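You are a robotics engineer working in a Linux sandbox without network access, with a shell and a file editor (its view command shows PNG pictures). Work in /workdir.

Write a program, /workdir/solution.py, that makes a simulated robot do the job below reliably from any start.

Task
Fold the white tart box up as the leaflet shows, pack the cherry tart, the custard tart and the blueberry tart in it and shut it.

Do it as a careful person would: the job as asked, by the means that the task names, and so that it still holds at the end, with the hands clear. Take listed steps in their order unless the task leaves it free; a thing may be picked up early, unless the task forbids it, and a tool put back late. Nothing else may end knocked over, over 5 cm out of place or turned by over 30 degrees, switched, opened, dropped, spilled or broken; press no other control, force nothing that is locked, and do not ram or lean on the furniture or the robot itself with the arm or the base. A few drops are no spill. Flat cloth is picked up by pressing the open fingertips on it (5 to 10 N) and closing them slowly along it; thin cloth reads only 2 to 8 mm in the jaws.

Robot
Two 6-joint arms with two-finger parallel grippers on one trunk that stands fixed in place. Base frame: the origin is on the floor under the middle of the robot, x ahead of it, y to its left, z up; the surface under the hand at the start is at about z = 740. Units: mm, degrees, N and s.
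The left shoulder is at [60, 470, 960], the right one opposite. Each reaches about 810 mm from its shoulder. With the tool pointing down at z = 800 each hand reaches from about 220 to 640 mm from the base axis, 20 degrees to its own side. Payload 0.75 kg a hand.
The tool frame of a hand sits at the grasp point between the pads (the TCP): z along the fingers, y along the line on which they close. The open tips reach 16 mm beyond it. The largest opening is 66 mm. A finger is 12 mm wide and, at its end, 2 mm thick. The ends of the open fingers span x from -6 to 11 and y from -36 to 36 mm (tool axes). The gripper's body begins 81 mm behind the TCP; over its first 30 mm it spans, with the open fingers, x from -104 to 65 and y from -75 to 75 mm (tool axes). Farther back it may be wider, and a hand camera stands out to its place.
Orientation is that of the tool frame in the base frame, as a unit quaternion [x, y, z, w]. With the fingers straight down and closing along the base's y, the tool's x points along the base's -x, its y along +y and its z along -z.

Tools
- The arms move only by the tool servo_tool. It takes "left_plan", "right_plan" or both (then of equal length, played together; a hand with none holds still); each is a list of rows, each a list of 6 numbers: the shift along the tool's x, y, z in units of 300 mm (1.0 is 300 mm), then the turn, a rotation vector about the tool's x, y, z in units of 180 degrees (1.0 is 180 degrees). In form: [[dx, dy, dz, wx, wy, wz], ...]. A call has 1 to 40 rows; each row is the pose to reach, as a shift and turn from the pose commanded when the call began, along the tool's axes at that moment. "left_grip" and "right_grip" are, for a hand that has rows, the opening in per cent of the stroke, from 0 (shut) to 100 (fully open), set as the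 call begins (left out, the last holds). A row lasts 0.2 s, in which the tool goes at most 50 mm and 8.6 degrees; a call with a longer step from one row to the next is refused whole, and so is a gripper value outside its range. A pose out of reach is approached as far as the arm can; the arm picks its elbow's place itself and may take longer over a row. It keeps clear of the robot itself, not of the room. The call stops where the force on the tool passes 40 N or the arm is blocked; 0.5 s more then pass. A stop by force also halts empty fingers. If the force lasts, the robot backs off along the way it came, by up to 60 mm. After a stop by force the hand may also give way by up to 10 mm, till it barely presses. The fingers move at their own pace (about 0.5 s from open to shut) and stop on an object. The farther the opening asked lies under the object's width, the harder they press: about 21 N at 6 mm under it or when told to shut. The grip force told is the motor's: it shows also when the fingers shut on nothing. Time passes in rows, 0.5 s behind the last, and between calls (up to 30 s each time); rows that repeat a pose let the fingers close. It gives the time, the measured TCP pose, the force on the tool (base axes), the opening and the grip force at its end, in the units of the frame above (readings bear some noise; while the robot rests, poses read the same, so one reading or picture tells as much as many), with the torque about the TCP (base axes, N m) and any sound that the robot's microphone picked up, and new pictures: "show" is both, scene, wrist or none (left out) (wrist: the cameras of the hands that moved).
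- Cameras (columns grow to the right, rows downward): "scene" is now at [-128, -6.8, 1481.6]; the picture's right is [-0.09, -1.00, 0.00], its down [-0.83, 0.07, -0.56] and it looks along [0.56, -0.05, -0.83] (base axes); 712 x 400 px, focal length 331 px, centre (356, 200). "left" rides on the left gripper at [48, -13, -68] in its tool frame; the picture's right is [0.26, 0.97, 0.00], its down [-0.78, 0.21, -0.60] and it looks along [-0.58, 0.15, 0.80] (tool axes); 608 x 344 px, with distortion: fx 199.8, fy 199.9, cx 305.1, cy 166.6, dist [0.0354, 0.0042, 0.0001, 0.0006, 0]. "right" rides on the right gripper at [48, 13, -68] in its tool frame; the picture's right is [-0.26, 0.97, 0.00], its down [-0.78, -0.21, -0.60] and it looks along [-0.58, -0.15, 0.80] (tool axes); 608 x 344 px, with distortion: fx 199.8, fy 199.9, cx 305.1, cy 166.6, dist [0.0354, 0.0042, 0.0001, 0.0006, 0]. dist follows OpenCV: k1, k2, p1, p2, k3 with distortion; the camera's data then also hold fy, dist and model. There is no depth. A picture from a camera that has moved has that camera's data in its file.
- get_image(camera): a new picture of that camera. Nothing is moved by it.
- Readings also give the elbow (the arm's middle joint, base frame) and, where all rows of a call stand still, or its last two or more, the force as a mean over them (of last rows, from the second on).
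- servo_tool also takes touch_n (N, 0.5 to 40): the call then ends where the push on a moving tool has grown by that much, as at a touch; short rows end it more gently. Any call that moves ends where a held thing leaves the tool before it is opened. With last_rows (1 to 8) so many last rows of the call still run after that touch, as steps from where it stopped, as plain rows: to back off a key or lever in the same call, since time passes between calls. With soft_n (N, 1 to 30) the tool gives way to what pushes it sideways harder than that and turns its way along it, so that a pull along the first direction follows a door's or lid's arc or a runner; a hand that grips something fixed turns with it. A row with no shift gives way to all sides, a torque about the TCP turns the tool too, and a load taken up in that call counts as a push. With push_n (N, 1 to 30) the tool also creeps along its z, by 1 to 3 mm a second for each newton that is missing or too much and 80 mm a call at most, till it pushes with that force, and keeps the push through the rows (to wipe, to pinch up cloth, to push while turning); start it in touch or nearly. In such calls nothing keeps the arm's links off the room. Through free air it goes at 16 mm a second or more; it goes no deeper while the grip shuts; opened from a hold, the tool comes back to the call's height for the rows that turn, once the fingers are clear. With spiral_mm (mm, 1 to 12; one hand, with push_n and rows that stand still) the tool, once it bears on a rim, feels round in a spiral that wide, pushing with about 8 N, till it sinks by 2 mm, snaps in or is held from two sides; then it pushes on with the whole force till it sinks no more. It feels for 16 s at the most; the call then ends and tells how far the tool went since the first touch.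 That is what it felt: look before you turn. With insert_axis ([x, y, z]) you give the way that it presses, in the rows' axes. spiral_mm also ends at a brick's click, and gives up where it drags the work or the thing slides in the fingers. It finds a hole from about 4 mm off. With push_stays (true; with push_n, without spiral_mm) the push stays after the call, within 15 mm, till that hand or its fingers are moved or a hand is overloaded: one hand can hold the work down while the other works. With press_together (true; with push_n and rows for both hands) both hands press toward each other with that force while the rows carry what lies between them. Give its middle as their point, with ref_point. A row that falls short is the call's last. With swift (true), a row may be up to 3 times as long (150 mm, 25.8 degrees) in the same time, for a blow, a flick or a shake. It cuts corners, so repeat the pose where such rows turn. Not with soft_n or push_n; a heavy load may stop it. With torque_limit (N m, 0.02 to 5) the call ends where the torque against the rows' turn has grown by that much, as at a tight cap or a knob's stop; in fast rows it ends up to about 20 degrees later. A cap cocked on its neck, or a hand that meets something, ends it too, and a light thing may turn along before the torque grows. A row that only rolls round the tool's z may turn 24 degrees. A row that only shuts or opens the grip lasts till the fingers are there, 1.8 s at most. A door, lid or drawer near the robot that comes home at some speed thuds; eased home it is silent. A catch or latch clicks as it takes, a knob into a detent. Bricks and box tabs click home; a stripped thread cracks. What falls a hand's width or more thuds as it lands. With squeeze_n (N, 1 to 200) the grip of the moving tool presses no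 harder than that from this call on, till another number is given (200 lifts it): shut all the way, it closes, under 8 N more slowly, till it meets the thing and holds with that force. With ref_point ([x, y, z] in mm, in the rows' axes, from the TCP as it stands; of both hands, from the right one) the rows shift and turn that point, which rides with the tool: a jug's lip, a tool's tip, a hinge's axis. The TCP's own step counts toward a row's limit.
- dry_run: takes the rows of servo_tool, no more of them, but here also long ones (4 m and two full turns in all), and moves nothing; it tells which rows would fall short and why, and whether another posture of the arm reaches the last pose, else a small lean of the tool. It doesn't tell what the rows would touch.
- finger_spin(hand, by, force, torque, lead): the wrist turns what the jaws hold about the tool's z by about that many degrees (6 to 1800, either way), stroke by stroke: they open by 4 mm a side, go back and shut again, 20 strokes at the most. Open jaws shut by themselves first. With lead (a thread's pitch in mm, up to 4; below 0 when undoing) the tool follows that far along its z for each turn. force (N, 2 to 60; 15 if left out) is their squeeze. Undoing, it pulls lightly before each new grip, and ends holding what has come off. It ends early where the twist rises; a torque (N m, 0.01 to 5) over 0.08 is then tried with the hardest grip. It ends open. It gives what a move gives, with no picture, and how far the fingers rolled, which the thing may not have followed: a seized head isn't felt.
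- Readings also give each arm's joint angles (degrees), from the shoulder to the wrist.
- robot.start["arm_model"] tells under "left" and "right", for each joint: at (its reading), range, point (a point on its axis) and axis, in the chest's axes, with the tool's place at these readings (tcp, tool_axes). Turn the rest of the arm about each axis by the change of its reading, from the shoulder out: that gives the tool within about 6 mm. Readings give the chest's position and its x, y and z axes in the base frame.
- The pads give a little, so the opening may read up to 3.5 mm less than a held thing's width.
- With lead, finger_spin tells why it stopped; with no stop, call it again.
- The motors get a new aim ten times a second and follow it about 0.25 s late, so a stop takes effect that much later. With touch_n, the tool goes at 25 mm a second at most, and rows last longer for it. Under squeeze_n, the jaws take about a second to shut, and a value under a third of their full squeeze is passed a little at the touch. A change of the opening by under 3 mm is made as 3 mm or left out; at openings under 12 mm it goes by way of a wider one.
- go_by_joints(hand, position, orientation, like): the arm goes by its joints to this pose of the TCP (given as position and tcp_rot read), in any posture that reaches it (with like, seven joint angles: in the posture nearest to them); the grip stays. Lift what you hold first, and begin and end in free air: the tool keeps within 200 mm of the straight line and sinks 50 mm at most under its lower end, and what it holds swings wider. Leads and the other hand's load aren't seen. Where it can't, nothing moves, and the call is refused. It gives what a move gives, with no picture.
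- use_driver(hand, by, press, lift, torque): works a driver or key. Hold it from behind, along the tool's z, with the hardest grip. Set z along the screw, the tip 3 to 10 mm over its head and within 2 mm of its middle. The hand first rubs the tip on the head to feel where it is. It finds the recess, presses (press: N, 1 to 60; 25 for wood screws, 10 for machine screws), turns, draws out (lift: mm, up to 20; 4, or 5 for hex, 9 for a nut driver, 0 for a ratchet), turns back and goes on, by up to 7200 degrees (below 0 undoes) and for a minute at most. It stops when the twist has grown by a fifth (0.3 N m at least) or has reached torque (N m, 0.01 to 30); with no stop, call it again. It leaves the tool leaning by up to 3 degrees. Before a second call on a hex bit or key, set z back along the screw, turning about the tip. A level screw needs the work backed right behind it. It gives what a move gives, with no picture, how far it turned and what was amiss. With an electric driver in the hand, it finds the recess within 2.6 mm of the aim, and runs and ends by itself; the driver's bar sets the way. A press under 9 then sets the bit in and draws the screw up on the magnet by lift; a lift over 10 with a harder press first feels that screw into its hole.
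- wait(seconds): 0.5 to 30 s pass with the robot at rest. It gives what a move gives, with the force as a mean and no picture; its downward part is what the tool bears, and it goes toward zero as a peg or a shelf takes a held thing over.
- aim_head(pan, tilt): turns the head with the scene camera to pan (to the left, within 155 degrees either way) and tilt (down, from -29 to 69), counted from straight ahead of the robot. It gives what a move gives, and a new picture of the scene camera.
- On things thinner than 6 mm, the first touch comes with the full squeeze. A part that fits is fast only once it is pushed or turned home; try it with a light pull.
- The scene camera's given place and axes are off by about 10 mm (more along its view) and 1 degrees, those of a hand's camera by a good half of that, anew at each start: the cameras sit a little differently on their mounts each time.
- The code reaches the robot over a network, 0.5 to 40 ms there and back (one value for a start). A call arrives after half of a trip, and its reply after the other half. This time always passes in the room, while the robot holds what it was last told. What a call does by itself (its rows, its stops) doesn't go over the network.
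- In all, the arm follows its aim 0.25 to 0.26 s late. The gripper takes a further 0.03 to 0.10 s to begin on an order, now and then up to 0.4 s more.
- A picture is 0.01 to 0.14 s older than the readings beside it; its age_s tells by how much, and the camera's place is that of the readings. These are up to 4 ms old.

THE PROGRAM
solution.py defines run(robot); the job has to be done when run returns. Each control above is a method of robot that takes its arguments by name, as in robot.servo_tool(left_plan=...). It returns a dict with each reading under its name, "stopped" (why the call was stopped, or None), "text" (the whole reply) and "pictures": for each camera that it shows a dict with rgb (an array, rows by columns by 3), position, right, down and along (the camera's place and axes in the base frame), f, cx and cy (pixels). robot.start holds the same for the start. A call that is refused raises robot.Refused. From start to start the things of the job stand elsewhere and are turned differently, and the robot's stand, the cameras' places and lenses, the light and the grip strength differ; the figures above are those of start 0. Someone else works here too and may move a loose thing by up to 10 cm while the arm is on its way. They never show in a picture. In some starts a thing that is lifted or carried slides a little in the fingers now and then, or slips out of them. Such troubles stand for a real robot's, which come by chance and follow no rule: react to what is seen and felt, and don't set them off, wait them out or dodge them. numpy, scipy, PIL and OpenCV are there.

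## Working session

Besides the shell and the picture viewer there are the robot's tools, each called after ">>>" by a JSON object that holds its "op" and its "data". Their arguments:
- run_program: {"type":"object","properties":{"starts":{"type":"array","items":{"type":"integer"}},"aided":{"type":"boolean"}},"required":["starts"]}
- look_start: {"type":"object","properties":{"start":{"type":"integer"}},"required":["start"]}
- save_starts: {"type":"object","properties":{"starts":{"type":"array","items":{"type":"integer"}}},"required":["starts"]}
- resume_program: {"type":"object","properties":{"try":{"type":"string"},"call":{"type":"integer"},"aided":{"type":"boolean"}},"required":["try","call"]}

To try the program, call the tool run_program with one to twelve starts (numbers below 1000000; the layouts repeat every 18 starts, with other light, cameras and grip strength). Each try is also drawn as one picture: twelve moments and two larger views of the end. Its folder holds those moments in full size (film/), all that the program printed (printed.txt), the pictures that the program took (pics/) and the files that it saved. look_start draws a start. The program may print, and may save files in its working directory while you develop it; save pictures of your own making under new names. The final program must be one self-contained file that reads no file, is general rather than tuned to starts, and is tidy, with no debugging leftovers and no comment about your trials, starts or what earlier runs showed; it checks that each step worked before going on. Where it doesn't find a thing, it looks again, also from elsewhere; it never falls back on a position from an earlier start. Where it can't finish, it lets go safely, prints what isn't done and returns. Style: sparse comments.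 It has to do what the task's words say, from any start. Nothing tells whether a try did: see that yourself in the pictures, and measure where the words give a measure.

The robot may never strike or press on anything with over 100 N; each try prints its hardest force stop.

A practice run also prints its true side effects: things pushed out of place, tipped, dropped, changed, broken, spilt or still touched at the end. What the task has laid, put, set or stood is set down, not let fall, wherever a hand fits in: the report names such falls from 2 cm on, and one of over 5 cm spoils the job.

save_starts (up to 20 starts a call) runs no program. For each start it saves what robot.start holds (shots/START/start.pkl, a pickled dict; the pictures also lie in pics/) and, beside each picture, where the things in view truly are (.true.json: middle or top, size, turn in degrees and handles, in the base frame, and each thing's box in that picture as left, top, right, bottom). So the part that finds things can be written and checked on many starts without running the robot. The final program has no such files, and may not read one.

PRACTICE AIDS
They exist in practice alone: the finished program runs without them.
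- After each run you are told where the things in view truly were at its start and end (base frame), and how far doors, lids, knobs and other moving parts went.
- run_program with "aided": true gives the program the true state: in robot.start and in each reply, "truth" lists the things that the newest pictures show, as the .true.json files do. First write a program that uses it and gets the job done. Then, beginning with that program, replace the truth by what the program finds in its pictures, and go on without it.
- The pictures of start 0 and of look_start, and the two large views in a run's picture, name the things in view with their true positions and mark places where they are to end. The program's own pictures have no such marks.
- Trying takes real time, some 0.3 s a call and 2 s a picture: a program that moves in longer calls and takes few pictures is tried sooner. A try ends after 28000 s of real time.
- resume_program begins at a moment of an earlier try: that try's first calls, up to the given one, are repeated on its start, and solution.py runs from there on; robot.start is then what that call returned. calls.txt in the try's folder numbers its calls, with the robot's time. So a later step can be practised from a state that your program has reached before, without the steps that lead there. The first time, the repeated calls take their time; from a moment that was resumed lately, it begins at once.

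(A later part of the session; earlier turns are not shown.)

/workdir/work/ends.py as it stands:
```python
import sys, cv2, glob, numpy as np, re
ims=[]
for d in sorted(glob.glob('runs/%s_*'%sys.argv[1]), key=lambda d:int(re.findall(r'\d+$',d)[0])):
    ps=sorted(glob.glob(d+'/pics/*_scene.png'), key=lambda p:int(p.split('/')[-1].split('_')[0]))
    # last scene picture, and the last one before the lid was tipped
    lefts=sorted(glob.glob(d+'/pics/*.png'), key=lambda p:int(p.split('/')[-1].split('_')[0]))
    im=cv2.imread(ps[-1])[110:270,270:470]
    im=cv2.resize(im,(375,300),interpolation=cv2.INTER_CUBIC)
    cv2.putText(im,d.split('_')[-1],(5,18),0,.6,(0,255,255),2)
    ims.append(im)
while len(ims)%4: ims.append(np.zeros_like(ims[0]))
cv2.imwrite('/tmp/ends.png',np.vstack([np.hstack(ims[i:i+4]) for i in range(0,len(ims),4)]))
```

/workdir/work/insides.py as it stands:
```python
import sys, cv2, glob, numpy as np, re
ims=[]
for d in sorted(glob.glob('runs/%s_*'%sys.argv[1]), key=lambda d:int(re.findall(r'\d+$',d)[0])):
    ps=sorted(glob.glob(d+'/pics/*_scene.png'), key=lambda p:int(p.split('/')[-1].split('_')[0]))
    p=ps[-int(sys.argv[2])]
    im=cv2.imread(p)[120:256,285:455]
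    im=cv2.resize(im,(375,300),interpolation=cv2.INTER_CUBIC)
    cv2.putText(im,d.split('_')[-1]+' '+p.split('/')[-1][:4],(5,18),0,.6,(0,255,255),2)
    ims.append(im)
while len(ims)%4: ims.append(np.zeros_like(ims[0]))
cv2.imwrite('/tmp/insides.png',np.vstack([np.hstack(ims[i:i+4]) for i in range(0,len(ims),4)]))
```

```bash
cd /workdir && cat src/d_plan.py
```

```text
# ---------------------------------------------------------------- moving about

OPEN = 66.
TIGHT = -27  # the least room that will do
PARK = {hand: place(DOWN, [300, -440 * SIGN[hand], 950]) for hand in SIGN}
ASIDE = {'left': place(rz(50) @ DOWN, [210, 650, 1030]), 'right': PARK['right']}


def best(choices, rate):
    """The first choice with room enough, else the roomiest, and its room."""
    found = None, -np.inf
    for choice in choices:
        room = rate(choice)
        if room > found[1]:
            found = choice, room
        if room >= 0:
            break
    return found


def need(found):
    choice, room = found
    if room < TIGHT:
        raise NoRoom('a hand finds no room for its work')
    return choice


class Planner(Mover):
    def __init__(self, robot):
        super().__init__(robot)
        self.box, self.room, self.tarts = None, Room(), {}
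        self.alone = False

    def things(self, but):
        """Points on what stands about and is not to be touched."""
        P = [CRUST + [*centre, TABLE + 11] for kind, centre in self.tarts.items() if not (kind in but or self.alone)]
        P = np.vstack(P + [[[0, 0, 1e4]]] + ([self.box.rims(but)] if self.box else []))
        return P[P[:, 2] > TABLE + 8]

    def ease(self, hand, path, width=OPEN, touching=()):
        """How much room the tightest pose of a path leaves; under 0 it is too tight."""
        joints = [ik(hand, T) for T in path]
        if any(q is None for q in joints) or abs(np.diff(joints + joints[-1:], axis=0)).max() > 150:
            return -999
        limit = min(min((q - Q_MIN).min(), (Q_MAX - q).min(), q[4] - 8, q[2] - 20) for q in joints)
        if limit < 1:
            return limit - 100
        other = self.arm[OTHER[hand]]
        own, theirs = hand_blocks(hand, width), hand_blocks(other.hand, other.width)
        points, their_points = block_points(own), tf(other.goal, block_points(theirs))
        their_arm, things = forearm(other.hand, other.goal), self.things(touching)
        room = [4 * (limit - 7)]
        for T in path:
            back, there = inv(T), tf(T, points)
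            room += [block_gap(DECK, there) - 25, norm((there - shoulder(hand))[:, :2], axis=1).min() - 95,
                     tf(T, block_points(own[:4]))[:, 2].min() - TABLE - 5,
                     2 * (block_gap(own, tf(back, things)) - 8), self.room.gap(there) - 20]
            if apart(T, other.goal)[0] < 500 and not self.alone:
                room += [block_gap(own, tf(back, their_points)) - 30, block_gap(own, tf(back, their_arm)) - 65,
                         block_gap(theirs, tf(inv(other.goal), there)) - 30,
                         block_gap(theirs, tf(inv(other.goal), forearm(hand, T))) - 65]
        return min(room)

    def swing(self, hand, T, **options):
        """Go to T through free air, by way of the hand's own side or from higher up if need be."""
        start = self.arm[hand].goal
        home = tf(PARK[hand], TIP)

        def leg(A, B):
            a, b = ik(hand, A), ik(hand, B)
            if a is None or b is None:
                return [B]
            n = int(max(abs(b - a).max() / 7, apart(A, B)[0] / 40)) + 1
            return [place(fk(hand, q)[:3, :3], p) for q, p in
                    zip(np.linspace(a, b, n + 1)[1:], np.linspace(tf(A, TIP), tf(B, TIP), n + 1)[1:])]

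        def drawn_back(A, share, up):
            p, q = tf(A, TIP), ik(hand, A)
            p = p + (home - p) * share + [0, 0, up]
            turn = bearing(p - shoulder(hand)) - SIGN[hand] * q[0]
            return place(rz(turn) @ A[:3, :3], p)

        if ik(hand, T) is None:
            raise Failed('a pose is out of reach')
        routes = [[]] + [[drawn_back(start, s, up), drawn_back(T, s, up)]
                         for s, up in ((.2, 0), (.25, 20), (0, 70), (.5, 30), (1, 0), (.3, 130))]
        paths = [sum((leg(A, B) for A, B in zip([start] + route, route + [T])), []) for route in routes]
        ends = min(0, self.ease(hand, [start]), self.ease(hand, [T]))
        path = need(best(paths, lambda path: self.ease(hand, path[:-1] or path) - max(ends, -40)))
        self.go(hand, *path, step=45, turn=8, **options)

    def parked(self, hand):
        return apart(self.arm[hand].goal, PARK[hand])[0] < 5

    def park(self, hand):
        if not self.parked(hand):
            self.rise(hand, 100)
            self.swing(hand, PARK[hand], grip=OPEN, squeeze_n=200)

    def hover(self, hand, T, height=100, **options):
        self.rise(hand, height, carrying=options.get('carrying', False))
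        self.swing(hand, shift(0, 0, TABLE + height - tf(T, TIP)[2]) @ T, **options)

    def retreat(self, hand):
        """Let go of whatever the hand presses or holds, back it out and park it."""
        arm = self.arm[hand]
        if arm.press:
            self.go(hand, shift(0, 0, 4) @ arm.goal, press=0, rows=3)
        if arm.grip_force > 2 and arm.width > .8:
            self.go(hand, arm.goal, grip=arm.width + 16, squeeze_n=200, hold=2, free=False)
        if not self.parked(hand) and block_gap(hand_blocks(hand, arm.width), tf(inv(arm.goal), self.things(()))) < 30:
            backs = [arm.goal @ shift(0, 0, -far) for far in (60 + 60 * norm(arm.goal[:2, 2]), 50, 25, 0)]
            self.go(hand, best(backs, lambda T: joint_margin(hand, T) - 1)[0])
        self.park(hand)

    def clear_hands(self):
        for attempt in range(3):
            try:
                for hand in sorted(SIGN, key=lambda hand: self.arm[hand].press):
                    self.retreat(hand)
                return
            except Stopped as trouble:
                print('clear the hands: %s' % trouble)
        raise Failed('the hands do not come clear')


# ---------------------------------------------------------------- looking

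class Looker(Planner):
    def __init__(self, robot):
        super().__init__(robot)
        self.calibration = Calibration(self.arm, robot.start)
        self.axes, self.unsure, self.surveys = {}, set(TARTS), 0

    def view(self, name, slack=None):
        picture = self.robot.get_image(camera=name)['pictures'][name]
        camera = self.calibration.camera(name, self.calibration.joints(name, picture))
        return View(picture, camera, slack or ((.5, .04) if name == 'scene' else (.5, .15)))

    def find_blank(self):
        """Find the flat box, with the hands out of the way; gives the view that shows it."""
        for hand in SIGN:
            self.swing(hand, ASIDE[hand], grip=OPEN)
        for pan in (0, 25, -25):
            self.robot.aim_head(pan=pan, tilt=56)
            view, box = self.view('scene', (10, 1)), Box(flat_pose(420, 80, 0))
            box.base = search(box, view, 400, range(0, 360, 5))
            if fit(box, [view], np.r_[30, 30, 10, box.slack()], (8, 6, 4, 3, 2, 2))[1] > .5:
                self.box = box
                return view
        raise Failed('the flat box is not found')

    def map_room(self, view, box):
        view.camera = self.calibration.camera('scene', told_pose(view.lens))
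        box.base = search(box, view, 60, range(-6, 7, 2))
        self.room = Room()
        self.room.add_table(view, box)
        self.room.add_leaflet(view, box)

    def get_bearings(self):
        self.anchor()
        for arm in self.arm.values():
            arm.goal = arm.pose
        view = self.find_blank()
        blank = Box(self.box.base)
        self.map_room(view, blank)
        self.survey(8)
        self.map_room(view, blank)
        self.find_tarts()

    def sight(self, name):
        """Add a picture of the box to the calibration, if the box is plain in it."""
        view, box = self.view(name, (15, 3)), Box(self.box.base, self.box.angle)
        view.camera = box.base @ inv(search(box, view, 70, range(-12, 13, 3))) @ view.camera
        told, share = fit(box, [view], np.r_[[.001] * 3, box.slack()], (16, 12, 8, 4, 3, 2, 2)[2 * (name == 'scene'):])
        if share > .5:
            self.calibration.add(name, view, box, told)

    def viewpoints(self, hand, count, targets=None):
        """Poses that show some points, or the box, to a hand's camera from postures as unlike as can be."""
        if targets is None:
            targets = [P for P in tf(self.box.base, [[70, 0, 0], [-50, 0, 0], [-170, 0, 0]]) if P[0] > 290]
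        leans = [(0, 0)] + [(lean, way) for lean in (22, 42) for way in range(0, 360, 60)]
        poses = [place(rz(way) @ ry(lean) @ rz(spin - way) @ DOWN, target, [-20, 0, distance])
                 for target in targets for lean, way in leans for spin in range(0, 360, 45) for distance in (140, 240)]
        poses = [T for T in poses
                 if joint_margin(hand, T) > 10 and (abs(ik(hand, T)[3:] - [0, 75, 0]) < [70, 50, 140]).all()]
        postures = np.reshape([ik(hand, T) for T in poses], (-1, 6)) * [2, 2, 2, 1.5, 2, 1]
        chosen, unlike = [], norm(postures - postures.sum(0) / max(1, len(poses)), axis=1) + 500
        while len(chosen) < count and unlike.max(initial=0) > 0:
            i = unlike.argmax()
            unlike[i] = 0
            if self.ease(hand, [poses[i], shift(0, 0, -30) @ poses[i]]) >= 0:
                chosen.append(poses[i])
                unlike = np.minimum(unlike, norm(postures - postures[i], axis=1))
        return sorted(chosen, key=lambda T: ik(hand, T)[5])

    def tour(self, hand, count, targets=None):
        """Lead a hand round its viewpoints, leaving out those that it can't get to."""
        for T in self.viewpoints(hand, count, targets):
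            try:
                self.swing(hand, T, grip=OPEN)
            except Failed:
                continue
            yield

    def survey(self, count):
        """Calibrate both arms and the head on the box where it lies."""
        calibration = self.calibration
        self.clear_hands()
        for hand in SIGN:
            for _ in range(3):
                before = len(calibration.sights)
                calibration.places.append([*self.box.base[:2, 3], yaw_of(self.box.base)])
                self.sight('scene')
                calibration.solve()
                start = self.box.base = flat_pose(*calibration.places[-1])
                for _ in self.tour(hand, count):
                    self.sight(hand)
                self.park(hand)
                self.look()
                if apart(start, self.box.base, (0, 0, 0))[0] < 15 and len(calibration.sights) > before + 3:
                    break
                del calibration.sights[before:], calibration.places[-1]
            else:
                raise Failed('the %s camera does not make out the box' % hand)
            calibration.solve()
            self.box.base = flat_pose(*calibration.places[-1])
        for hand, arm in self.arm.items():
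            arm.goal = arm.pose
            self.go(hand, PARK[hand])
        self.room.add_table(self.look()[0], self.box)
        self.surveys += 1

    def follow(self, start, views, guesses):
        box, cameras = Box(start, self.box.angle), [view.camera for view in views]
        fit(box, views, np.r_[10, 10, 3, box.slack() / 20], (5, 3))
        for some in guesses:
            scan(box, views, some)
        loose = [any(name in some[0] for some in guesses) for name in CREASES]
        share = fit(box, views, np.r_[10, 10, 3, np.where(loose, 5, box.slack())], (3, 2, 2))[1]
        for view, camera in zip(views, cameras):
            view.camera = camera
        return share, box

    def fallen(self, kind):
        return self.axes[kind][2] < .9

    def packed(self, kind):
        """Whether a tart stands in the box, by itself and where the wings and the flap come down clear of it."""
        x, y, _ = tf(inv(self.box.base), [*self.tarts[kind], TABLE])
        free = all(norm(self.tarts[kind] - centre) > 45 for other, centre in self.tarts.items() if other != kind)
        standing = not (kind in self.unsure or self.fallen(kind))
        return self.box.angle['back'] > 25 and standing and free and -62 < x < 49 and abs(y) < 50

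    def box_at(self, base):
        """Take a new place of the box; what is packed in it goes along."""
        move = base @ inv(self.box.base)
        self.tarts.update({kind: tf(move, [*self.tarts[kind], TABLE])[:2] for kind in filter(self.packed, self.tarts)})
        self.box.base = base

    def look(self, *guesses):
        """Bring the model of the box up to date. Each argument lists the states that some creases may be in."""
        for attempt in range(3):
            near = [hand for hand, arm in self.arm.items() if not (self.parked(hand) or arm.press)]
            views = [self.view(name) for name in ['scene'] + near]
            found = [self.follow(self.box.base, views, guesses)]
            if found[0][0] < .55:
                found.append(self.follow(search(self.box, views[0], 150, range(-40, 41, 4)), views, guesses))
            share, box = max(found, key=lambda fitted: fitted[0])
            if share > .4:
                self.box.angle = box.angle
                self.box_at(box.base)
                return views
            self.clear_hands()
            for T in self.viewpoints('right', attempt):
                self.swing('right', T)
        raise Failed('the box is lost from sight')

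    def approach(self, hand, T, height=100, **options):
        """Hover over a pose in the box's frame and look again; gives that pose in the room."""
        start = self.box.base
        self.hover(hand, start @ T, height, squeeze_n=200, **options)
        above = self.arm[hand].goal
        self.look()
        if apart(start @ T, self.box.base @ T)[0] > 10 or self.arm[hand].goal is not above:
            raise Failed('the box has moved')
        return self.box.base @ T

    def note_tarts(self, camera, kinds, grid=Grid((500, 0), 540, 2.5)):
        """Take the places of some tarts from a picture. One that has fallen over shows no filling, so it is told
        by being the one that is missed, and only from nearby and in full view."""
        def allowed(spot):
            return (self.room.support(spot) > -45 and self.room.gap([*spot, TABLE]) > 0
                    and all(norm(spot - centre) > 30 for kind, centre in self.tarts.items() if kind not in kinds))

        view, found, fallen = self.view(camera), {}, []
        for clear, tart, colour in find_tarts(view, grid, allowed):
            if upright(tart) and clear > .2:
                found.setdefault(kind_of(colour), tart)
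            elif clear > .3 and camera != 'scene' and view.shows(tf(tart, np.vstack([CRUST, CUP]))):
                fallen.append(tart)
        for kind in self.unsure & set(self.tarts) - set(found):
            found.update((kind, tart) for tart in fallen[::-1] if norm(tart[:2, 3] - self.tarts[kind]) < 250)
        for kind in set(kinds) & set(found):
            if kind in self.unsure or self.fallen(kind) or norm(found[kind][:2, 3] - self.tarts[kind]) > 12:
                self.tarts[kind], self.axes[kind] = found[kind][:2, 3], found[kind][:3, 2]
                self.unsure = self.unsure - {kind}

    def check_tart(self, hand, kind):
        """Look at a tart from the hand that is above it."""
        self.unsure.add(kind)
        self.note_tarts(hand, [kind], Grid(self.tarts[kind], 140, 2))

    def find_tarts(self):
        """Look where the tarts are, and search from nearer for those whose place is in doubt."""
        self.clear_hands()
        self.note_tarts('scene', TARTS)
        last = [[*self.tarts[kind], TABLE] for kind in self.unsure if kind in self.tarts]
        anywhere = [[x, y, TABLE] for x in (350, 550) for y in (-300, 0, 300)]
        for (count, targets), hand in product(((2, last), (6, anywhere)), SIGN):
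            if self.unsure:
                for _ in self.tour(hand, count, targets):
                    self.note_tarts(hand, self.unsure)
                    if not self.unsure:
                        break
                self.park(hand)
        if self.unsure:
            raise Failed('the %s tart is not found' % ' and the '.join(self.unsure))
```

```bash
cd /workdir && cmp solution.py work/final_v4.py && cmp solution.py runs/088_start126/solution.py && echo same
```

```text
same
```

>>> {"op": "run_program", "data": {"starts": [138,139,140,141,142,143,144,145,146,147,148,149], "aided": false}}

```text
start 138: the program ran to its end; ended at 642 s after 392 calls; force stops 6, the hardest at 52 N; side effects: none; picture: runs/089_start138/film.png
truly, at the start (base frame, mm): white tart box middle [417.0, -8.0, 741.0], turned -3.0 degrees; cherry tart middle [585.0, -252.0, 751.0], turned 57.0 degrees; white tart box inside top [417.0, -6.0, 743.0], turned -3.0 degrees; custard tart middle [325.0, -323.0, 751.0], turned -54.0 degrees; blueberry tart middle [498.0, -298.0, 751.0], turned -8.0 degrees; white tart box left side middle [307.0, -2.0, 741.0], turned to -0.0 degrees (shut 90.0, open 0.0); white tart box left front ear middle [301.0, -117.0, 741.0], turned to -0.0 degrees (shut 90.0, open 0.0); white tart box left back ear middle [313.0, 113.0, 741.0], turned to 0.0 degrees (shut 90.0, open 0.0); white tart box front wall middle [412.0, -123.0, 741.0], turned to -0.0 degrees (shut 90.0, open 0.0); white tart box back wall middle [423.0, 108.0, 741.0], turned to -0.0 degrees (shut 90.0, open 0.0); white tart box wall top middle [410.0, -153.0, 741.0], turned to -0.0 degrees (shut 90.0, open 0.0); white tart box inner wall middle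 [409.0, -182.0, 741.0], turned to -0.0 degrees (shut 90.0, open 0.0); white tart box right side middle [528.0, -13.0, 741.0], turned to -0.0 degrees (shut 90.0, open 0.0); white tart box left lid wing middle [329.0, 227.0, 741.0], turned to 0.0 degrees (shut 90.0, open 0.0); white tart box right front ear middle [522.0, -128.0, 741.0], turned to -0.0 degrees (shut 90.0, open 0.0); white tart box right back ear middle [533.0, 102.0, 741.0], turned to 0.0 degrees (shut 90.0, open 0.0)
truly, at the end (base frame, mm): white tart box middle [414.0, 63.0, 742.0], turned -7.0 degrees; cherry tart middle [585.0, -252.0, 751.0], turned 57.0 degrees; white tart box inside top [414.0, 64.0, 743.0], turned -7.0 degrees; custard tart middle [325.0, -323.0, 751.0], turned -54.0 degrees; blueberry tart middle [498.0, -298.0, 751.0], turned -8.0 degrees; white tart box left lid wing middle [342.0, 303.0, 742.0], turned to 1.0 degrees (shut 90.0, open 0.0); white tart box lid flap middle [454.0, 393.0, 742.0], turned to 0.2 degrees (shut 90.0, open 0.0); white tart box lid middle [441.0, 287.0, 742.0], turned to -0.0 degrees (shut 90.0, open 0.0); white tart box left back ear middle [320.0, 190.0, 751.0], turned to 1.3 degrees (shut 90.0, open 0.0); white tart box right lid wing middle [541.0, 279.0, 742.0], turned to 0.6 degrees (shut 90.0, open 0.0); white tart box back wall middle [428.0, 178.0, 742.0], turned to 0.0 degrees (shut 90.0, open 0.0); white tart box right back ear middle [527.0, 158.0, 769.0], turned to -39.9 degrees (shut 90.0, open 0.0); white tart box inner wall middle [393.0, -111.0, 742.0], turned to 0.8 degrees (shut 90.0, open 0.0); white tart box left side middle [305.0, 76.0, 750.0], turned to 18.5 degrees (shut 90.0, open 0.0); white tart box wall top middle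 [397.0, -82.0, 742.0], turned to 0.9 degrees (shut 90.0, open 0.0)
truly, parts that move: white tart box left side turns from 90 (shut) to 0 (open) degrees: -0 at the start, -0.1 to 54.6 on the way, 18.5 at the end; white tart box left front ear turns from 90 (shut) to 0 (open) degrees: -0 at the start, -0 to 0.5 on the way, 0.2 at the end; white tart box left back ear turns from 90 (shut) to 0 (open) degrees: 0 at the start, 0 to 1.3 on the way, 1.3 at the end; white tart box front wall turns from 90 (shut) to 0 (open) degrees: -0 at the start, -0 to 3.4 on the way, 0 at the end; white tart box back wall turns from 90 (shut) to 0 (open) degrees: -0 at the start, -3.7 to 0.9 on the way, 0 at the end; white tart box wall top turns from 90 (shut) to 0 (open) degrees: -0 at the start, -0 to 1.2 on the way, 0.9 at the end; white tart box inner wall turns from 90 (shut) to 0 (open) degrees: -0 at the start, -0 to 0.8 on the way, 0.8 at the end; white tart box right side turns from 90 (shut) to 0 (open) degrees: -0 at the start, -0 to 159.7 on the way, 93.5 at the end
fold the near side: the left hand was stopped (out of reach)
fold the near side: the left hand was stopped (stopped in row 11 (left hand): the force on the tool passed its limit at 44 N (the readings are from after the stop); the commanded pose is now the measured one)
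fold the near side: the left hand was stopped (stopped in row 11 (left hand): the force on the tool passed its limit at 52 N (the readings are from after the stop); the commanded pose is now the measured one)
fold the near side: the left hand was stopped (stopped in row 11 (left hand): the force on the tool passed its limit at 47 N (the readings are from after the stop); the commanded pose is now the measured one)
fold the near side: the left hand was stopped (stopped in row 12 (left hand): the force on the tool passed its limit at 44 N (the readings are from after the stop); the commanded pose is now the measured one)
fold the near side: the left hand was stopped (stopped in row 3 (left hand): the force on the tool passed its limit at 41 N (the readings are from after the stop); the commanded pose is now the measured one)
fold the near side: the left hand was stopped (stopped in row 3 (left hand): the force on the tool passed its limit at 40 N (the readings are from after the stop); the commanded pose is now the measured one)
Not done: fold the box, pack the tarts, shut the box (could not fold the near side).

start 139: the program ran to its end; ended at 1387 s after 833 calls; force stops 0; side effects: none; picture: runs/089_start139/film.png
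truly, at the start (base frame, mm): white tart box middle [418.0, 60.0, 741.0], turned 25.0 degrees; cherry tart middle [378.0, -217.0, 751.0], turned -174.0 degrees; white tart box inside top [418.0, 61.0, 743.0], turned 25.0 degrees; custard tart middle [378.0, -317.0, 751.0], turned -165.0 degrees; blueberry tart middle [603.0, -280.0, 751.0], turned 131.0 degrees; white tart box left side middle [318.0, 12.0, 741.0], turned to -0.0 degrees (shut 90.0, open 0.0); white tart box left back ear middle [269.0, 116.0, 741.0], turned to 0.0 degrees (shut 90.0, open 0.0); white tart box left front ear middle [368.0, -92.0, 741.0], turned to -0.0 degrees (shut 90.0, open 0.0); white tart box back wall middle [369.0, 164.0, 741.0], turned to -0.0 degrees (shut 90.0, open 0.0); white tart box front wall middle [468.0, -45.0, 741.0], turned to -0.0 degrees (shut 90.0, open 0.0); white tart box left lid wing middle [230.0, 224.0, 741.0], turned to 0.0 degrees (shut 90.0, open 0.0); white tart box wall top middle [481.0, -72.0, 741.0], turned to -0.0 degrees (shut 90.0, open 0.0); white tart box lid middle [322.0, 264.0, 741.0], turned to 0.0 degrees (shut 90.0, open 0.0); white tart box inner wall middle [493.0, -99.0, 741.0], turned to -0.0 degrees (shut 90.0, open 0.0); white tart box right side middle [518.0, 107.0, 741.0], turned to -0.0 degrees (shut 90.0, open 0.0); white tart box right back ear middle [469.0, 211.0, 741.0], turned to 0.0 degrees (shut 90.0, open 0.0)
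truly, at the end (base frame, mm): white tart box middle [436.0, -23.0, 741.0], turned 8.0 degrees; white tart box wall top middle [448.0, -109.0, 795.0], turned to 81.0 degrees (shut 90.0, open 0.0); white tart box front wall middle [448.0, -112.0, 768.0], turned to 89.5 degrees (shut 90.0, open 0.0); white tart box inner wall middle [447.0, -105.0, 769.0], turned to 98.1 degrees (shut 90.0, open 0.0); white tart box back wall middle [424.0, 66.0, 768.0], turned to 87.7 degrees (shut 90.0, open 0.0)
truly, parts that move: white tart box left side turns from 90 (shut) to 0 (open) degrees: -0 at the start, -0 to 157.7 on the way, 89.7 at the end; white tart box left back ear turns from 90 (shut) to 0 (open) degrees: 0 at the start, -68 to 149.5 on the way, 90 at the end; white tart box left front ear turns from 90 (shut) to 0 (open) degrees: -0 at the start, -68.1 to 149.8 on the way, 89.6 at the end; white tart box back wall turns from 90 (shut) to 0 (open) degrees: -0 at the start, -0.9 to 90.5 on the way, 87.7 at the end; white tart box front wall turns from 90 (shut) to 0 (open) degrees: -0 at the start, -0.1 to 90.5 on the way, 89.5 at the end; white tart box left lid wing turns from 90 (shut) to 0 (open) degrees: 0 at the start, 0 to 153.7 on the way, 89.8 at the end; white tart box wall top turns from 90 (shut) to 0 (open) degrees: -0 at the start, -0.1 to 97.5 on the way, 81 at the end; white tart box lid turns from 90 (shut) to 0 (open) degrees: 0 at the start, -1.2 to 94.5 on the way, 94.5 at the end
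The box is folded, packed and shut.

start 140: the program ran to its end; ended at 1635 s after 959 calls; force stops 0; side effects: none; picture: runs/089_start140/film.png
truly, at the start (base frame, mm): white tart box middle [446.0, 53.0, 741.0], turned -29.0 degrees; cherry tart middle [426.0, -257.0, 751.0], turned 104.0 degrees; white tart box inside top [447.0, 54.0, 743.0], turned -29.0 degrees; custard tart middle [523.0, -220.0, 751.0], turned 117.0 degrees; blueberry tart middle [655.0, -172.0, 751.0], turned -50.0 degrees; white tart box left front ear middle [294.0, 5.0, 741.0], turned to -0.0 degrees (shut 90.0, open 0.0); white tart box left side middle [349.0, 106.0, 741.0], turned to -0.0 degrees (shut 90.0, open 0.0); white tart box front wall middle [391.0, -49.0, 741.0], turned to -0.0 degrees (shut 90.0, open 0.0); white tart box wall top middle [376.0, -75.0, 741.0], turned to -0.0 degrees (shut 90.0, open 0.0); white tart box inner wall middle [362.0, -101.0, 741.0], turned to -0.0 degrees (shut 90.0, open 0.0); white tart box left back ear middle [404.0, 207.0, 741.0], turned to 0.0 degrees (shut 90.0, open 0.0); white tart box right front ear middle [488.0, -101.0, 741.0], turned to -0.0 degrees (shut 90.0, open 0.0); white tart box right side middle [543.0, 0.0, 741.0], turned to -0.0 degrees (shut 90.0, open 0.0); white tart box back wall middle [502.0, 154.0, 741.0], turned to -0.0 degrees (shut 90.0, open 0.0); white tart box right back ear middle [598.0, 101.0, 741.0], turned to 0.0 degrees (shut 90.0, open 0.0); white tart box left lid wing middle [469.0, 302.0, 741.0], turned to 0.0 degrees (shut 90.0, open 0.0)
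truly, at the end (base frame, mm): white tart box wall top middle [436.0, -104.0, 795.0], turned to 80.7 degrees (shut 90.0, open 0.0); white tart box front wall middle [436.0, -107.0, 768.0], turned to 89.5 degrees (shut 90.0, open 0.0); white tart box inner wall middle [436.0, -100.0, 769.0], turned to 98.4 degrees (shut 90.0, open 0.0); white tart box back wall middle [430.0, 72.0, 768.0], turned to 87.8 degrees (shut 90.0, open 0.0)
truly, parts that move: white tart box left front ear turns from 90 (shut) to 0 (open) degrees: -0 at the start, -68.7 to 149.5 on the way, 89.6 at the end; white tart box left side turns from 90 (shut) to 0 (open) degrees: -0 at the start, -0 to 157.9 on the way, 89.6 at the end; white tart box front wall turns from 90 (shut) to 0 (open) degrees: -0 at the start, -0.1 to 90.5 on the way, 89.5 at the end; white tart box wall top turns from 90 (shut) to 0 (open) degrees: -0 at the start, -0.1 to 97.5 on the way, 80.7 at the end; white tart box inner wall turns from 90 (shut) to 0 (open) degrees: -0 at the start, -0.1 to 109.9 on the way, 98.4 at the end; white tart box left back ear turns from 90 (shut) to 0 (open) degrees: 0 at the start, -68.7 to 148.8 on the way, 90 at the end; white tart box right front ear turns from 90 (shut) to 0 (open) degrees: -0 at the start, -71.8 to 149.1 on the way, 89.6 at the end; white tart box right side turns from 90 (shut) to 0 (open) degrees: -0 at the start, -0 to 158.9 on the way, 89.7 at the end
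The box is folded, packed and shut.

start 141: the program ran to its end; ended at 1557 s after 920 calls; force stops 0; side effects: none; picture: runs/089_start141/film.png
truly, at the start (base frame, mm): white tart box middle [419.0, 229.0, 741.0], turned 44.0 degrees; cherry tart middle [678.0, -130.0, 751.0], turned -157.0 degrees; white tart box inside top [418.0, 230.0, 743.0], turned 44.0 degrees; custard tart middle [539.0, -129.0, 751.0], turned -22.0 degrees; blueberry tart middle [334.0, -10.0, 751.0], turned -121.0 degrees; white tart box left side middle [339.0, 153.0, 741.0], turned to -0.0 degrees (shut 90.0, open 0.0); white tart box back wall middle [339.0, 313.0, 741.0], turned to -0.0 degrees (shut 90.0, open 0.0); white tart box right side middle [499.0, 305.0, 741.0], turned to -0.0 degrees (shut 90.0, open 0.0); white tart box front wall middle [499.0, 145.0, 741.0], turned to -0.0 degrees (shut 90.0, open 0.0); white tart box left back ear middle [259.0, 236.0, 741.0], turned to 0.0 degrees (shut 90.0, open 0.0); white tart box wall top middle [519.0, 124.0, 741.0], turned to -0.0 degrees (shut 90.0, open 0.0); white tart box right back ear middle [419.0, 389.0, 741.0], turned to 0.0 degrees (shut 90.0, open 0.0); white tart box left front ear middle [418.0, 70.0, 741.0], turned to -0.0 degrees (shut 90.0, open 0.0); white tart box right front ear middle [578.0, 222.0, 741.0], turned to -0.0 degrees (shut 90.0, open 0.0); leaflet middle [577.0, 420.0, 873.0], turned -49.0 degrees; white tart box inner wall middle [540.0, 102.0, 741.0], turned to -0.0 degrees (shut 90.0, open 0.0)
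truly, at the end (base frame, mm): white tart box middle [435.0, -26.0, 741.0], turned 15.0 degrees; leaflet middle [577.0, 420.0, 873.0], turned -49.0 degrees; white tart box wall top middle [457.0, -109.0, 795.0], turned to 80.6 degrees (shut 90.0, open 0.0); white tart box front wall middle [458.0, -112.0, 768.0], turned to 89.5 degrees (shut 90.0, open 0.0); white tart box inner wall middle [456.0, -105.0, 769.0], turned to 98.6 degrees (shut 90.0, open 0.0); white tart box left side middle [354.0, -47.0, 768.0], turned to 90.4 degrees (shut 90.0, open 0.0); white tart box back wall middle [412.0, 61.0, 768.0], turned to 87.8 degrees (shut 90.0, open 0.0)
truly, parts that move: white tart box left side turns from 90 (shut) to 0 (open) degrees: -0 at the start, -0 to 158.3 on the way, 90.4 at the end; white tart box back wall turns from 90 (shut) to 0 (open) degrees: -0 at the start, -0.6 to 90.5 on the way, 87.8 at the end; white tart box right side turns from 90 (shut) to 0 (open) degrees: -0 at the start, -0 to 156.8 on the way, 89.7 at the end; white tart box front wall turns from 90 (shut) to 0 (open) degrees: -0 at the start, -0.1 to 90.6 on the way, 89.5 at the end; white tart box left back ear turns from 90 (shut) to 0 (open) degrees: 0 at the start, -69.8 to 149.4 on the way, 90 at the end; white tart box wall top turns from 90 (shut) to 0 (open) degrees: -0 at the start, -0 to 97.6 on the way, 80.6 at the end; white tart box right back ear turns from 90 (shut) to 0 (open) degrees: 0 at the start, -64.9 to 149.4 on the way, 90 at the end; white tart box left front ear turns from 90 (shut) to 0 (open) degrees: -0 at the start, -69.8 to 149.6 on the way, 89.6 at the end
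The box is folded, packed and shut.

start 142: the program ran to its end; ended at 1551 s after 926 calls; force stops 0; side effects: none; picture: runs/089_start142/film.png
truly, at the start (base frame, mm): white tart box middle [363.0, 350.0, 741.0], turned 70.0 degrees; cherry tart middle [478.0, 130.0, 751.0], turned -104.0 degrees; white tart box inside top [362.0, 350.0, 743.0], turned 70.0 degrees; custard tart middle [562.0, -8.0, 751.0], turned 80.0 degrees; blueberry tart middle [368.0, 55.0, 751.0], turned 75.0 degrees; leaflet middle [573.0, 525.0, 873.0], turned -34.0 degrees; white tart box right side middle [401.0, 454.0, 741.0], turned to -0.0 degrees (shut 90.0, open 0.0); white tart box right back ear middle [293.0, 493.0, 741.0], turned to 0.0 degrees (shut 90.0, open 0.0); white tart box right front ear middle [509.0, 414.0, 741.0], turned to -0.0 degrees (shut 90.0, open 0.0); white tart box back wall middle [255.0, 390.0, 741.0], turned to -0.0 degrees (shut 90.0, open 0.0); white tart box front wall middle [472.0, 310.0, 741.0], turned to -0.0 degrees (shut 90.0, open 0.0); white tart box wall top middle [500.0, 300.0, 741.0], turned to -0.0 degrees (shut 90.0, open 0.0); white tart box right lid wing middle [182.0, 523.0, 741.0], turned to 0.0 degrees (shut 90.0, open 0.0); white tart box left side middle [325.0, 246.0, 741.0], turned to -0.0 degrees (shut 90.0, open 0.0); white tart box inner wall middle [528.0, 290.0, 741.0], turned to -0.0 degrees (shut 90.0, open 0.0); white tart box lid middle [151.0, 428.0, 741.0], turned to 0.0 degrees (shut 90.0, open 0.0)
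truly, at the end (base frame, mm): leaflet middle [573.0, 525.0, 873.0], turned -34.0 degrees; white tart box back wall middle [412.0, 95.0, 768.0], turned to 87.9 degrees (shut 90.0, open 0.0); white tart box wall top middle [441.0, -79.0, 795.0], turned to 86.3 degrees (shut 90.0, open 0.0); white tart box front wall middle [442.0, -82.0, 768.0], turned to 89.5 degrees (shut 90.0, open 0.0); white tart box inner wall middle [441.0, -75.0, 769.0], turned to 92.9 degrees (shut 90.0, open 0.0)
truly, parts that move: white tart box right side turns from 90 (shut) to 0 (open) degrees: -0 at the start, -0 to 157.7 on the way, 90.4 at the end; white tart box right back ear turns from 90 (shut) to 0 (open) degrees: 0 at the start, -67.9 to 150.3 on the way, 90 at the end; white tart box right front ear turns from 90 (shut) to 0 (open) degrees: -0 at the start, -68 to 149 on the way, 89.6 at the end; white tart box back wall turns from 90 (shut) to 0 (open) degrees: -0 at the start, -0.7 to 90.5 on the way, 87.9 at the end; white tart box front wall turns from 90 (shut) to 0 (open) degrees: -0 at the start, -0.1 to 90.6 on the way, 89.5 at the end; white tart box wall top turns from 90 (shut) to 0 (open) degrees: -0 at the start, -0 to 97.1 on the way, 86.3 at the end; white tart box right lid wing turns from 90 (shut) to 0 (open) degrees: 0 at the start, 0 to 154.6 on the way, 90.3 at the end; white tart box left side turns from 90 (shut) to 0 (open) degrees: -0 at the start, -0 to 158.2 on the way, 89.6 at the end
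The box is folded, packed and shut.

start 143: the program ran to its end; ended at 1678 s after 1029 calls; force stops 1, the hardest at 44 N; side effects: none; picture: runs/089_start143/film.png
truly, at the start (base frame, mm): white tart box middle [316.0, 114.0, 741.0], turned 29.0 degrees; cherry tart middle [585.0, -11.0, 751.0], turned 19.0 degrees; white tart box inside top [316.0, 115.0, 743.0], turned 29.0 degrees; custard tart middle [464.0, -116.0, 751.0], turned 150.0 degrees; blueberry tart middle [536.0, 144.0, 751.0], turned -136.0 degrees; white tart box right side middle [414.0, 167.0, 741.0], turned to -0.0 degrees (shut 90.0, open 0.0); white tart box right back ear middle [359.0, 268.0, 741.0], turned to 0.0 degrees (shut 90.0, open 0.0); white tart box left front ear middle [274.0, -40.0, 741.0], turned to -0.0 degrees (shut 90.0, open 0.0); white tart box back wall middle [261.0, 216.0, 741.0], turned to -0.0 degrees (shut 90.0, open 0.0); white tart box right front ear middle [468.0, 66.0, 741.0], turned to -0.0 degrees (shut 90.0, open 0.0); white tart box right lid wing middle [295.0, 364.0, 741.0], turned to 0.0 degrees (shut 90.0, open 0.0); white tart box wall top middle [386.0, -14.0, 741.0], turned to -0.0 degrees (shut 90.0, open 0.0); white tart box inner wall middle [400.0, -40.0, 741.0], turned to -0.0 degrees (shut 90.0, open 0.0); white tart box front wall middle [372.0, 12.0, 741.0], turned to -0.0 degrees (shut 90.0, open 0.0); white tart box left side middle [219.0, 61.0, 741.0], turned to -0.0 degrees (shut 90.0, open 0.0); white tart box lid middle [208.0, 313.0, 741.0], turned to 0.0 degrees (shut 90.0, open 0.0)
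truly, at the end (base frame, mm): white tart box middle [422.0, -22.0, 741.0], turned 8.0 degrees; leaflet middle [533.0, 525.0, 873.0], turned -35.0 degrees; white tart box wall top middle [435.0, -107.0, 795.0], turned to 80.4 degrees (shut 90.0, open 0.0); white tart box front wall middle [435.0, -111.0, 768.0], turned to 89.6 degrees (shut 90.0, open 0.0); white tart box inner wall middle [434.0, -104.0, 769.0], turned to 98.7 degrees (shut 90.0, open 0.0); white tart box back wall middle [409.0, 67.0, 768.0], turned to 87.8 degrees (shut 90.0, open 0.0)
truly, parts that move: white tart box right side turns from 90 (shut) to 0 (open) degrees: -0 at the start, -0 to 158.6 on the way, 91.3 at the end; white tart box right back ear turns from 90 (shut) to 0 (open) degrees: 0 at the start, -70.7 to 151.1 on the way, 90 at the end; white tart box left front ear turns from 90 (shut) to 0 (open) degrees: -0 at the start, -66.7 to 149.9 on the way, 90 at the end; white tart box back wall turns from 90 (shut) to 0 (open) degrees: -0 at the start, -1.3 to 90.5 on the way, 87.8 at the end; white tart box right front ear turns from 90 (shut) to 0 (open) degrees: -0 at the start, -70.8 to 150.6 on the way, 89.6 at the end; white tart box right lid wing turns from 90 (shut) to 0 (open) degrees: 0 at the start, 0 to 157.3 on the way, 92.8 at the end; white tart box wall top turns from 90 (shut) to 0 (open) degrees: -0 at the start, -0.8 to 97.1 on the way, 80.4 at the end; white tart box inner wall turns from 90 (shut) to 0 (open) degrees: -0 at the start, -0.3 to 109.7 on the way, 98.7 at the end
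fold the near side: the left hand was stopped (stopped in row 2 (left hand): the force on the tool passed its limit at 44 N (the readings are from after the stop); the commanded pose is now the measured one)
The box is folded, packed and shut.

start 144: the program ran to its end; ended at 2172 s after 1363 calls; force stops 1, the hardest at 40 N; side effects: none; picture: runs/089_start144/film.png
truly, at the start (base frame, mm): white tart box middle [405.0, 266.0, 741.0], turned 67.0 degrees; cherry tart middle [355.0, 37.0, 751.0], turned 77.0 degrees; white tart box inside top [404.0, 267.0, 743.0], turned 67.0 degrees; custard tart middle [522.0, -59.0, 751.0], turned 163.0 degrees; blueberry tart middle [615.0, 45.0, 751.0], turned -29.0 degrees; leaflet middle [589.0, 468.0, 873.0], turned -38.0 degrees; white tart box right side middle [449.0, 368.0, 741.0], turned to -0.0 degrees (shut 90.0, open 0.0); white tart box right back ear middle [343.0, 413.0, 741.0], turned to 0.0 degrees (shut 90.0, open 0.0); white tart box left front ear middle [467.0, 119.0, 741.0], turned to -0.0 degrees (shut 90.0, open 0.0); white tart box right front ear middle [555.0, 322.0, 741.0], turned to -0.0 degrees (shut 90.0, open 0.0); white tart box left side middle [361.0, 165.0, 741.0], turned to -0.0 degrees (shut 90.0, open 0.0); white tart box back wall middle [299.0, 312.0, 741.0], turned to -0.0 degrees (shut 90.0, open 0.0); white tart box front wall middle [512.0, 220.0, 741.0], turned to -0.0 degrees (shut 90.0, open 0.0); white tart box wall top middle [539.0, 209.0, 741.0], turned to -0.0 degrees (shut 90.0, open 0.0); white tart box right lid wing middle [234.0, 449.0, 741.0], turned to 0.0 degrees (shut 90.0, open 0.0); white tart box inner wall middle [566.0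, 197.0, 741.0], turned to -0.0 degrees (shut 90.0, open 0.0)
truly, at the end (base frame, mm): white tart box middle [437.0, -8.0, 741.0], turned 14.0 degrees; leaflet middle [589.0, 468.0, 873.0], turned -38.0 degrees; white tart box wall top middle [457.0, -92.0, 795.0], turned to 80.6 degrees (shut 90.0, open 0.0); white tart box front wall middle [458.0, -95.0, 768.0], turned to 89.5 degrees (shut 90.0, open 0.0); white tart box inner wall middle [456.0, -88.0, 769.0], turned to 98.5 degrees (shut 90.0, open 0.0); white tart box back wall middle [416.0, 79.0, 768.0], turned to 87.8 degrees (shut 90.0, open 0.0)
truly, parts that move: white tart box right side turns from 90 (shut) to 0 (open) degrees: -0 at the start, -0 to 157.5 on the way, 89.7 at the end; white tart box right back ear turns from 90 (shut) to 0 (open) degrees: 0 at the start, -67.3 to 148.7 on the way, 90 at the end; white tart box left front ear turns from 90 (shut) to 0 (open) degrees: -0 at the start, -66.9 to 150 on the way, 89.6 at the end; white tart box right front ear turns from 90 (shut) to 0 (open) degrees: -0 at the start, -67.4 to 149.9 on the way, 89.6 at the end; white tart box left side turns from 90 (shut) to 0 (open) degrees: -0 at the start, -0 to 157.4 on the way, 89.9 at the end; white tart box back wall turns from 90 (shut) to 0 (open) degrees: -0 at the start, -0.9 to 90.5 on the way, 87.8 at the end; white tart box front wall turns from 90 (shut) to 0 (open) degrees: -0 at the start, -0.1 to 90.9 on the way, 89.5 at the end; white tart box wall top turns from 90 (shut) to 0 (open) degrees: -0 at the start, -0 to 97.8 on the way, 80.6 at the end
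fold the far side: the left hand was stopped (stopped in row 5 (left hand): the force on the tool passed its limit at 40 N (the readings are from after the stop); the commanded pose is now the measured one)
set the blueberry tart aside: the blueberry tart is not where it seemed to be
set the blueberry tart aside: the blueberry tart is not where it seemed to be
set the blueberry tart aside: the blueberry tart is not where it seemed to be
set the blueberry tart aside: the blueberry tart is not where it seemed to be
set the blueberry tart aside: the blueberry tart is not where it seemed to be
set the blueberry tart aside: the blueberry tart is not where it seemed to be
set the blueberry tart aside: the blueberry tart is not where it seemed to be
make room: the tarts are in the way
set the blueberry tart aside: the blueberry tart is not where it seemed to be
set the blueberry tart aside: the blueberry tart is not where it seemed to be
set the blueberry tart aside: the blueberry tart is not where it seemed to be
set the blueberry tart aside: the blueberry tart is not where it seemed to be
The box is folded, packed and shut.

start 145: the program ran to its end; ended at 1505 s after 911 calls; force stops 4, the hardest at 40 N; side effects: none; picture: runs/089_start145/film.png
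truly, at the start (base frame, mm): white tart box middle [388.0, 39.0, 741.0], turned -6.0 degrees; cherry tart middle [397.0, -339.0, 751.0], turned 87.0 degrees; white tart box inside top [388.0, 41.0, 743.0], turned -6.0 degrees; custard tart middle [274.0, -266.0, 751.0], turned -176.0 degrees; blueberry tart middle [498.0, -368.0, 751.0], turned -64.0 degrees; white tart box left side middle [278.0, 51.0, 741.0], turned to -0.0 degrees (shut 90.0, open 0.0); white tart box back wall middle [400.0, 154.0, 741.0], turned to -0.0 degrees (shut 90.0, open 0.0); white tart box left back ear middle [290.0, 166.0, 741.0], turned to 0.0 degrees (shut 90.0, open 0.0); white tart box front wall middle [375.0, -76.0, 741.0], turned to -0.0 degrees (shut 90.0, open 0.0); white tart box left front ear middle [265.0, -63.0, 741.0], turned to -0.0 degrees (shut 90.0, open 0.0); white tart box right side middle [498.0, 28.0, 741.0], turned to -0.0 degrees (shut 90.0, open 0.0); white tart box wall top middle [372.0, -105.0, 741.0], turned to -0.0 degrees (shut 90.0, open 0.0); white tart box right back ear middle [510.0, 142.0, 741.0], turned to 0.0 degrees (shut 90.0, open 0.0); white tart box inner wall middle [369.0, -135.0, 741.0], turned to -0.0 degrees (shut 90.0, open 0.0); white tart box right front ear middle [485.0, -87.0, 741.0], turned to -0.0 degrees (shut 90.0, open 0.0); white tart box lid middle [412.0, 264.0, 741.0], turned to 0.0 degrees (shut 90.0, open 0.0)
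truly, at the end (base frame, mm): white tart box middle [442.0, -26.0, 741.0], turned 6.0 degrees; white tart box wall top middle [451.0, -111.0, 795.0], turned to 80.7 degrees (shut 90.0, open 0.0); white tart box front wall middle [451.0, -115.0, 768.0], turned to 89.5 degrees (shut 90.0, open 0.0); white tart box inner wall middle [450.0, -108.0, 769.0], turned to 98.4 degrees (shut 90.0, open 0.0); white tart box back wall middle [432.0, 64.0, 768.0], turned to 87.8 degrees (shut 90.0, open 0.0)
truly, parts that move: white tart box left side turns from 90 (shut) to 0 (open) degrees: -0 at the start, -0 to 158 on the way, 89.8 at the end; white tart box back wall turns from 90 (shut) to 0 (open) degrees: -0 at the start, -0.6 to 90.5 on the way, 87.8 at the end; white tart box left back ear turns from 90 (shut) to 0 (open) degrees: 0 at the start, -68.9 to 149.6 on the way, 90 at the end; white tart box front wall turns from 90 (shut) to 0 (open) degrees: -0 at the start, -0.1 to 90.8 on the way, 89.5 at the end; white tart box left front ear turns from 90 (shut) to 0 (open) degrees: -0 at the start, -68.9 to 149.6 on the way, 89.6 at the end; white tart box right side turns from 90 (shut) to 0 (open) degrees: -0 at the start, -0 to 158.4 on the way, 89.7 at the end; white tart box wall top turns from 90 (shut) to 0 (open) degrees: -0 at the start, -0 to 97.6 on the way, 80.7 at the end; white tart box right back ear turns from 90 (shut) to 0 (open) degrees: 0 at the start, -69.9 to 150.4 on the way, 90 at the end
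fold the far side: the left hand was stopped (stopped in row 2 (left hand): the force on the tool passed its limit at 40 N (the readings are from after the stop); the commanded pose is now the measured one)
fold the far side: the left hand was stopped (stopped in row 2 (left hand): the force on the tool passed its limit at 40 N (the readings are from after the stop); the commanded pose is now the measured one)
fold the near side: the left hand was stopped (stopped in row 4 (left hand): the force on the tool passed its limit at 40 N (the readings are from after the stop); the commanded pose is now the measured one)
The box is folded, packed and shut.

start 146: the program ran to its end; ended at 1466 s after 897 calls; force stops 0; side effects: none; picture: runs/089_start146/film.png
truly, at the start (base frame, mm): white tart box middle [395.0, 27.0, 741.0], turned 18.0 degrees; cherry tart middle [568.0, -279.0, 751.0], turned 30.0 degrees; white tart box inside top [394.0, 29.0, 743.0], turned 18.0 degrees; custard tart middle [444.0, -247.0, 751.0], turned 32.0 degrees; blueberry tart middle [316.0, -269.0, 751.0], turned 1.0 degrees; white tart box left side middle [290.0, -8.0, 741.0], turned to -0.0 degrees (shut 90.0, open 0.0); white tart box back wall middle [358.0, 137.0, 741.0], turned to -0.0 degrees (shut 90.0, open 0.0); white tart box left back ear middle [254.0, 101.0, 741.0], turned to 0.0 degrees (shut 90.0, open 0.0); white tart box front wall middle [431.0, -83.0, 741.0], turned to -0.0 degrees (shut 90.0, open 0.0); white tart box right side middle [500.0, 62.0, 741.0], turned to -0.0 degrees (shut 90.0, open 0.0); white tart box left front ear middle [326.0, -117.0, 741.0], turned to -0.0 degrees (shut 90.0, open 0.0); white tart box right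 back ear middle [463.0, 171.0, 741.0], turned to 0.0 degrees (shut 90.0, open 0.0); white tart box wall top middle [441.0, -111.0, 741.0], turned to -0.0 degrees (shut 90.0, open 0.0); white tart box lid middle [323.0, 242.0, 741.0], turned to 0.0 degrees (shut 90.0, open 0.0); white tart box inner wall middle [450.0, -139.0, 741.0], turned to -0.0 degrees (shut 90.0, open 0.0); white tart box right front ear middle [536.0, -47.0, 741.0], turned to -0.0 degrees (shut 90.0, open 0.0)
truly, at the end (base frame, mm): white tart box middle [432.0, -17.0, 741.0], turned 7.0 degrees; white tart box wall top middle [442.0, -103.0, 795.0], turned to 81.0 degrees (shut 90.0, open 0.0); white tart box front wall middle [442.0, -106.0, 768.0], turned to 89.5 degrees (shut 90.0, open 0.0); white tart box inner wall middle [441.0, -99.0, 769.0], turned to 98.1 degrees (shut 90.0, open 0.0); white tart box back wall middle [421.0, 72.0, 768.0], turned to 87.8 degrees (shut 90.0, open 0.0)
truly, parts that move: white tart box left side turns from 90 (shut) to 0 (open) degrees: -0 at the start, -0 to 157.4 on the way, 89.6 at the end; white tart box back wall turns from 90 (shut) to 0 (open) degrees: -0 at the start, -0.7 to 90.5 on the way, 87.8 at the end; white tart box left back ear turns from 90 (shut) to 0 (open) degrees: 0 at the start, -67 to 149.4 on the way, 90 at the end; white tart box front wall turns from 90 (shut) to 0 (open) degrees: -0 at the start, -0.1 to 90.8 on the way, 89.5 at the end; white tart box right side turns from 90 (shut) to 0 (open) degrees: -0 at the start, -0 to 159.1 on the way, 91 at the end; white tart box left front ear turns from 90 (shut) to 0 (open) degrees: -0 at the start, -67.1 to 150.4 on the way, 89.6 at the end; white tart box right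 back ear turns from 90 (shut) to 0 (open) degrees: 0 at the start, -72.6 to 150.4 on the way, 90.1 at the end; white tart box wall top turns from 90 (shut) to 0 (open) degrees: -0 at the start, -0.5 to 97.3 on the way, 81 at the end
The box is folded, packed and shut.

start 147: the program ran to its end; ended at 1522 s after 910 calls; force stops 5, the hardest at 40 N; side effects: none; picture: runs/089_start147/film.png
truly, at the start (base frame, mm): white tart box middle [462.0, 34.0, 741.0], turned -17.0 degrees; cherry tart middle [267.0, -274.0, 751.0], turned -86.0 degrees; white tart box inside top [463.0, 36.0, 743.0], turned -17.0 degrees; custard tart middle [369.0, -310.0, 751.0], turned -54.0 degrees; blueberry tart middle [545.0, -369.0, 751.0], turned -43.0 degrees; white tart box left front ear middle [323.0, -44.0, 741.0], turned to -0.0 degrees (shut 90.0, open 0.0); white tart box left side middle [356.0, 66.0, 741.0], turned to -0.0 degrees (shut 90.0, open 0.0); white tart box inner wall middle [411.0, -134.0, 741.0], turned to -0.0 degrees (shut 90.0, open 0.0); white tart box front wall middle [428.0, -77.0, 741.0], turned to -0.0 degrees (shut 90.0, open 0.0); white tart box wall top middle [420.0, -105.0, 741.0], turned to -0.0 degrees (shut 90.0, open 0.0); white tart box left back ear middle [390.0, 176.0, 741.0], turned to 0.0 degrees (shut 90.0, open 0.0); white tart box back wall middle [496.0, 145.0, 741.0], turned to -0.0 degrees (shut 90.0, open 0.0); white tart box right front ear middle [534.0, -108.0, 741.0], turned to -0.0 degrees (shut 90.0, open 0.0); white tart box right side middle [568.0, 2.0, 741.0], turned to -0.0 degrees (shut 90.0, open 0.0); white tart box left lid wing middle [433.0, 283.0, 741.0], turned to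 0.0 degrees (shut 90.0, open 0.0)
truly, at the end (base frame, mm): white tart box middle [436.0, -11.0, 741.0], turned 8.0 degrees; white tart box wall top middle [448.0, -97.0, 795.0], turned to 79.9 degrees (shut 90.0, open 0.0); white tart box front wall middle [448.0, -100.0, 768.0], turned to 89.6 degrees (shut 90.0, open 0.0); white tart box inner wall middle [447.0, -93.0, 770.0], turned to 99.2 degrees (shut 90.0, open 0.0); white tart box back wall middle [424.0, 78.0, 768.0], turned to 87.8 degrees (shut 90.0, open 0.0)
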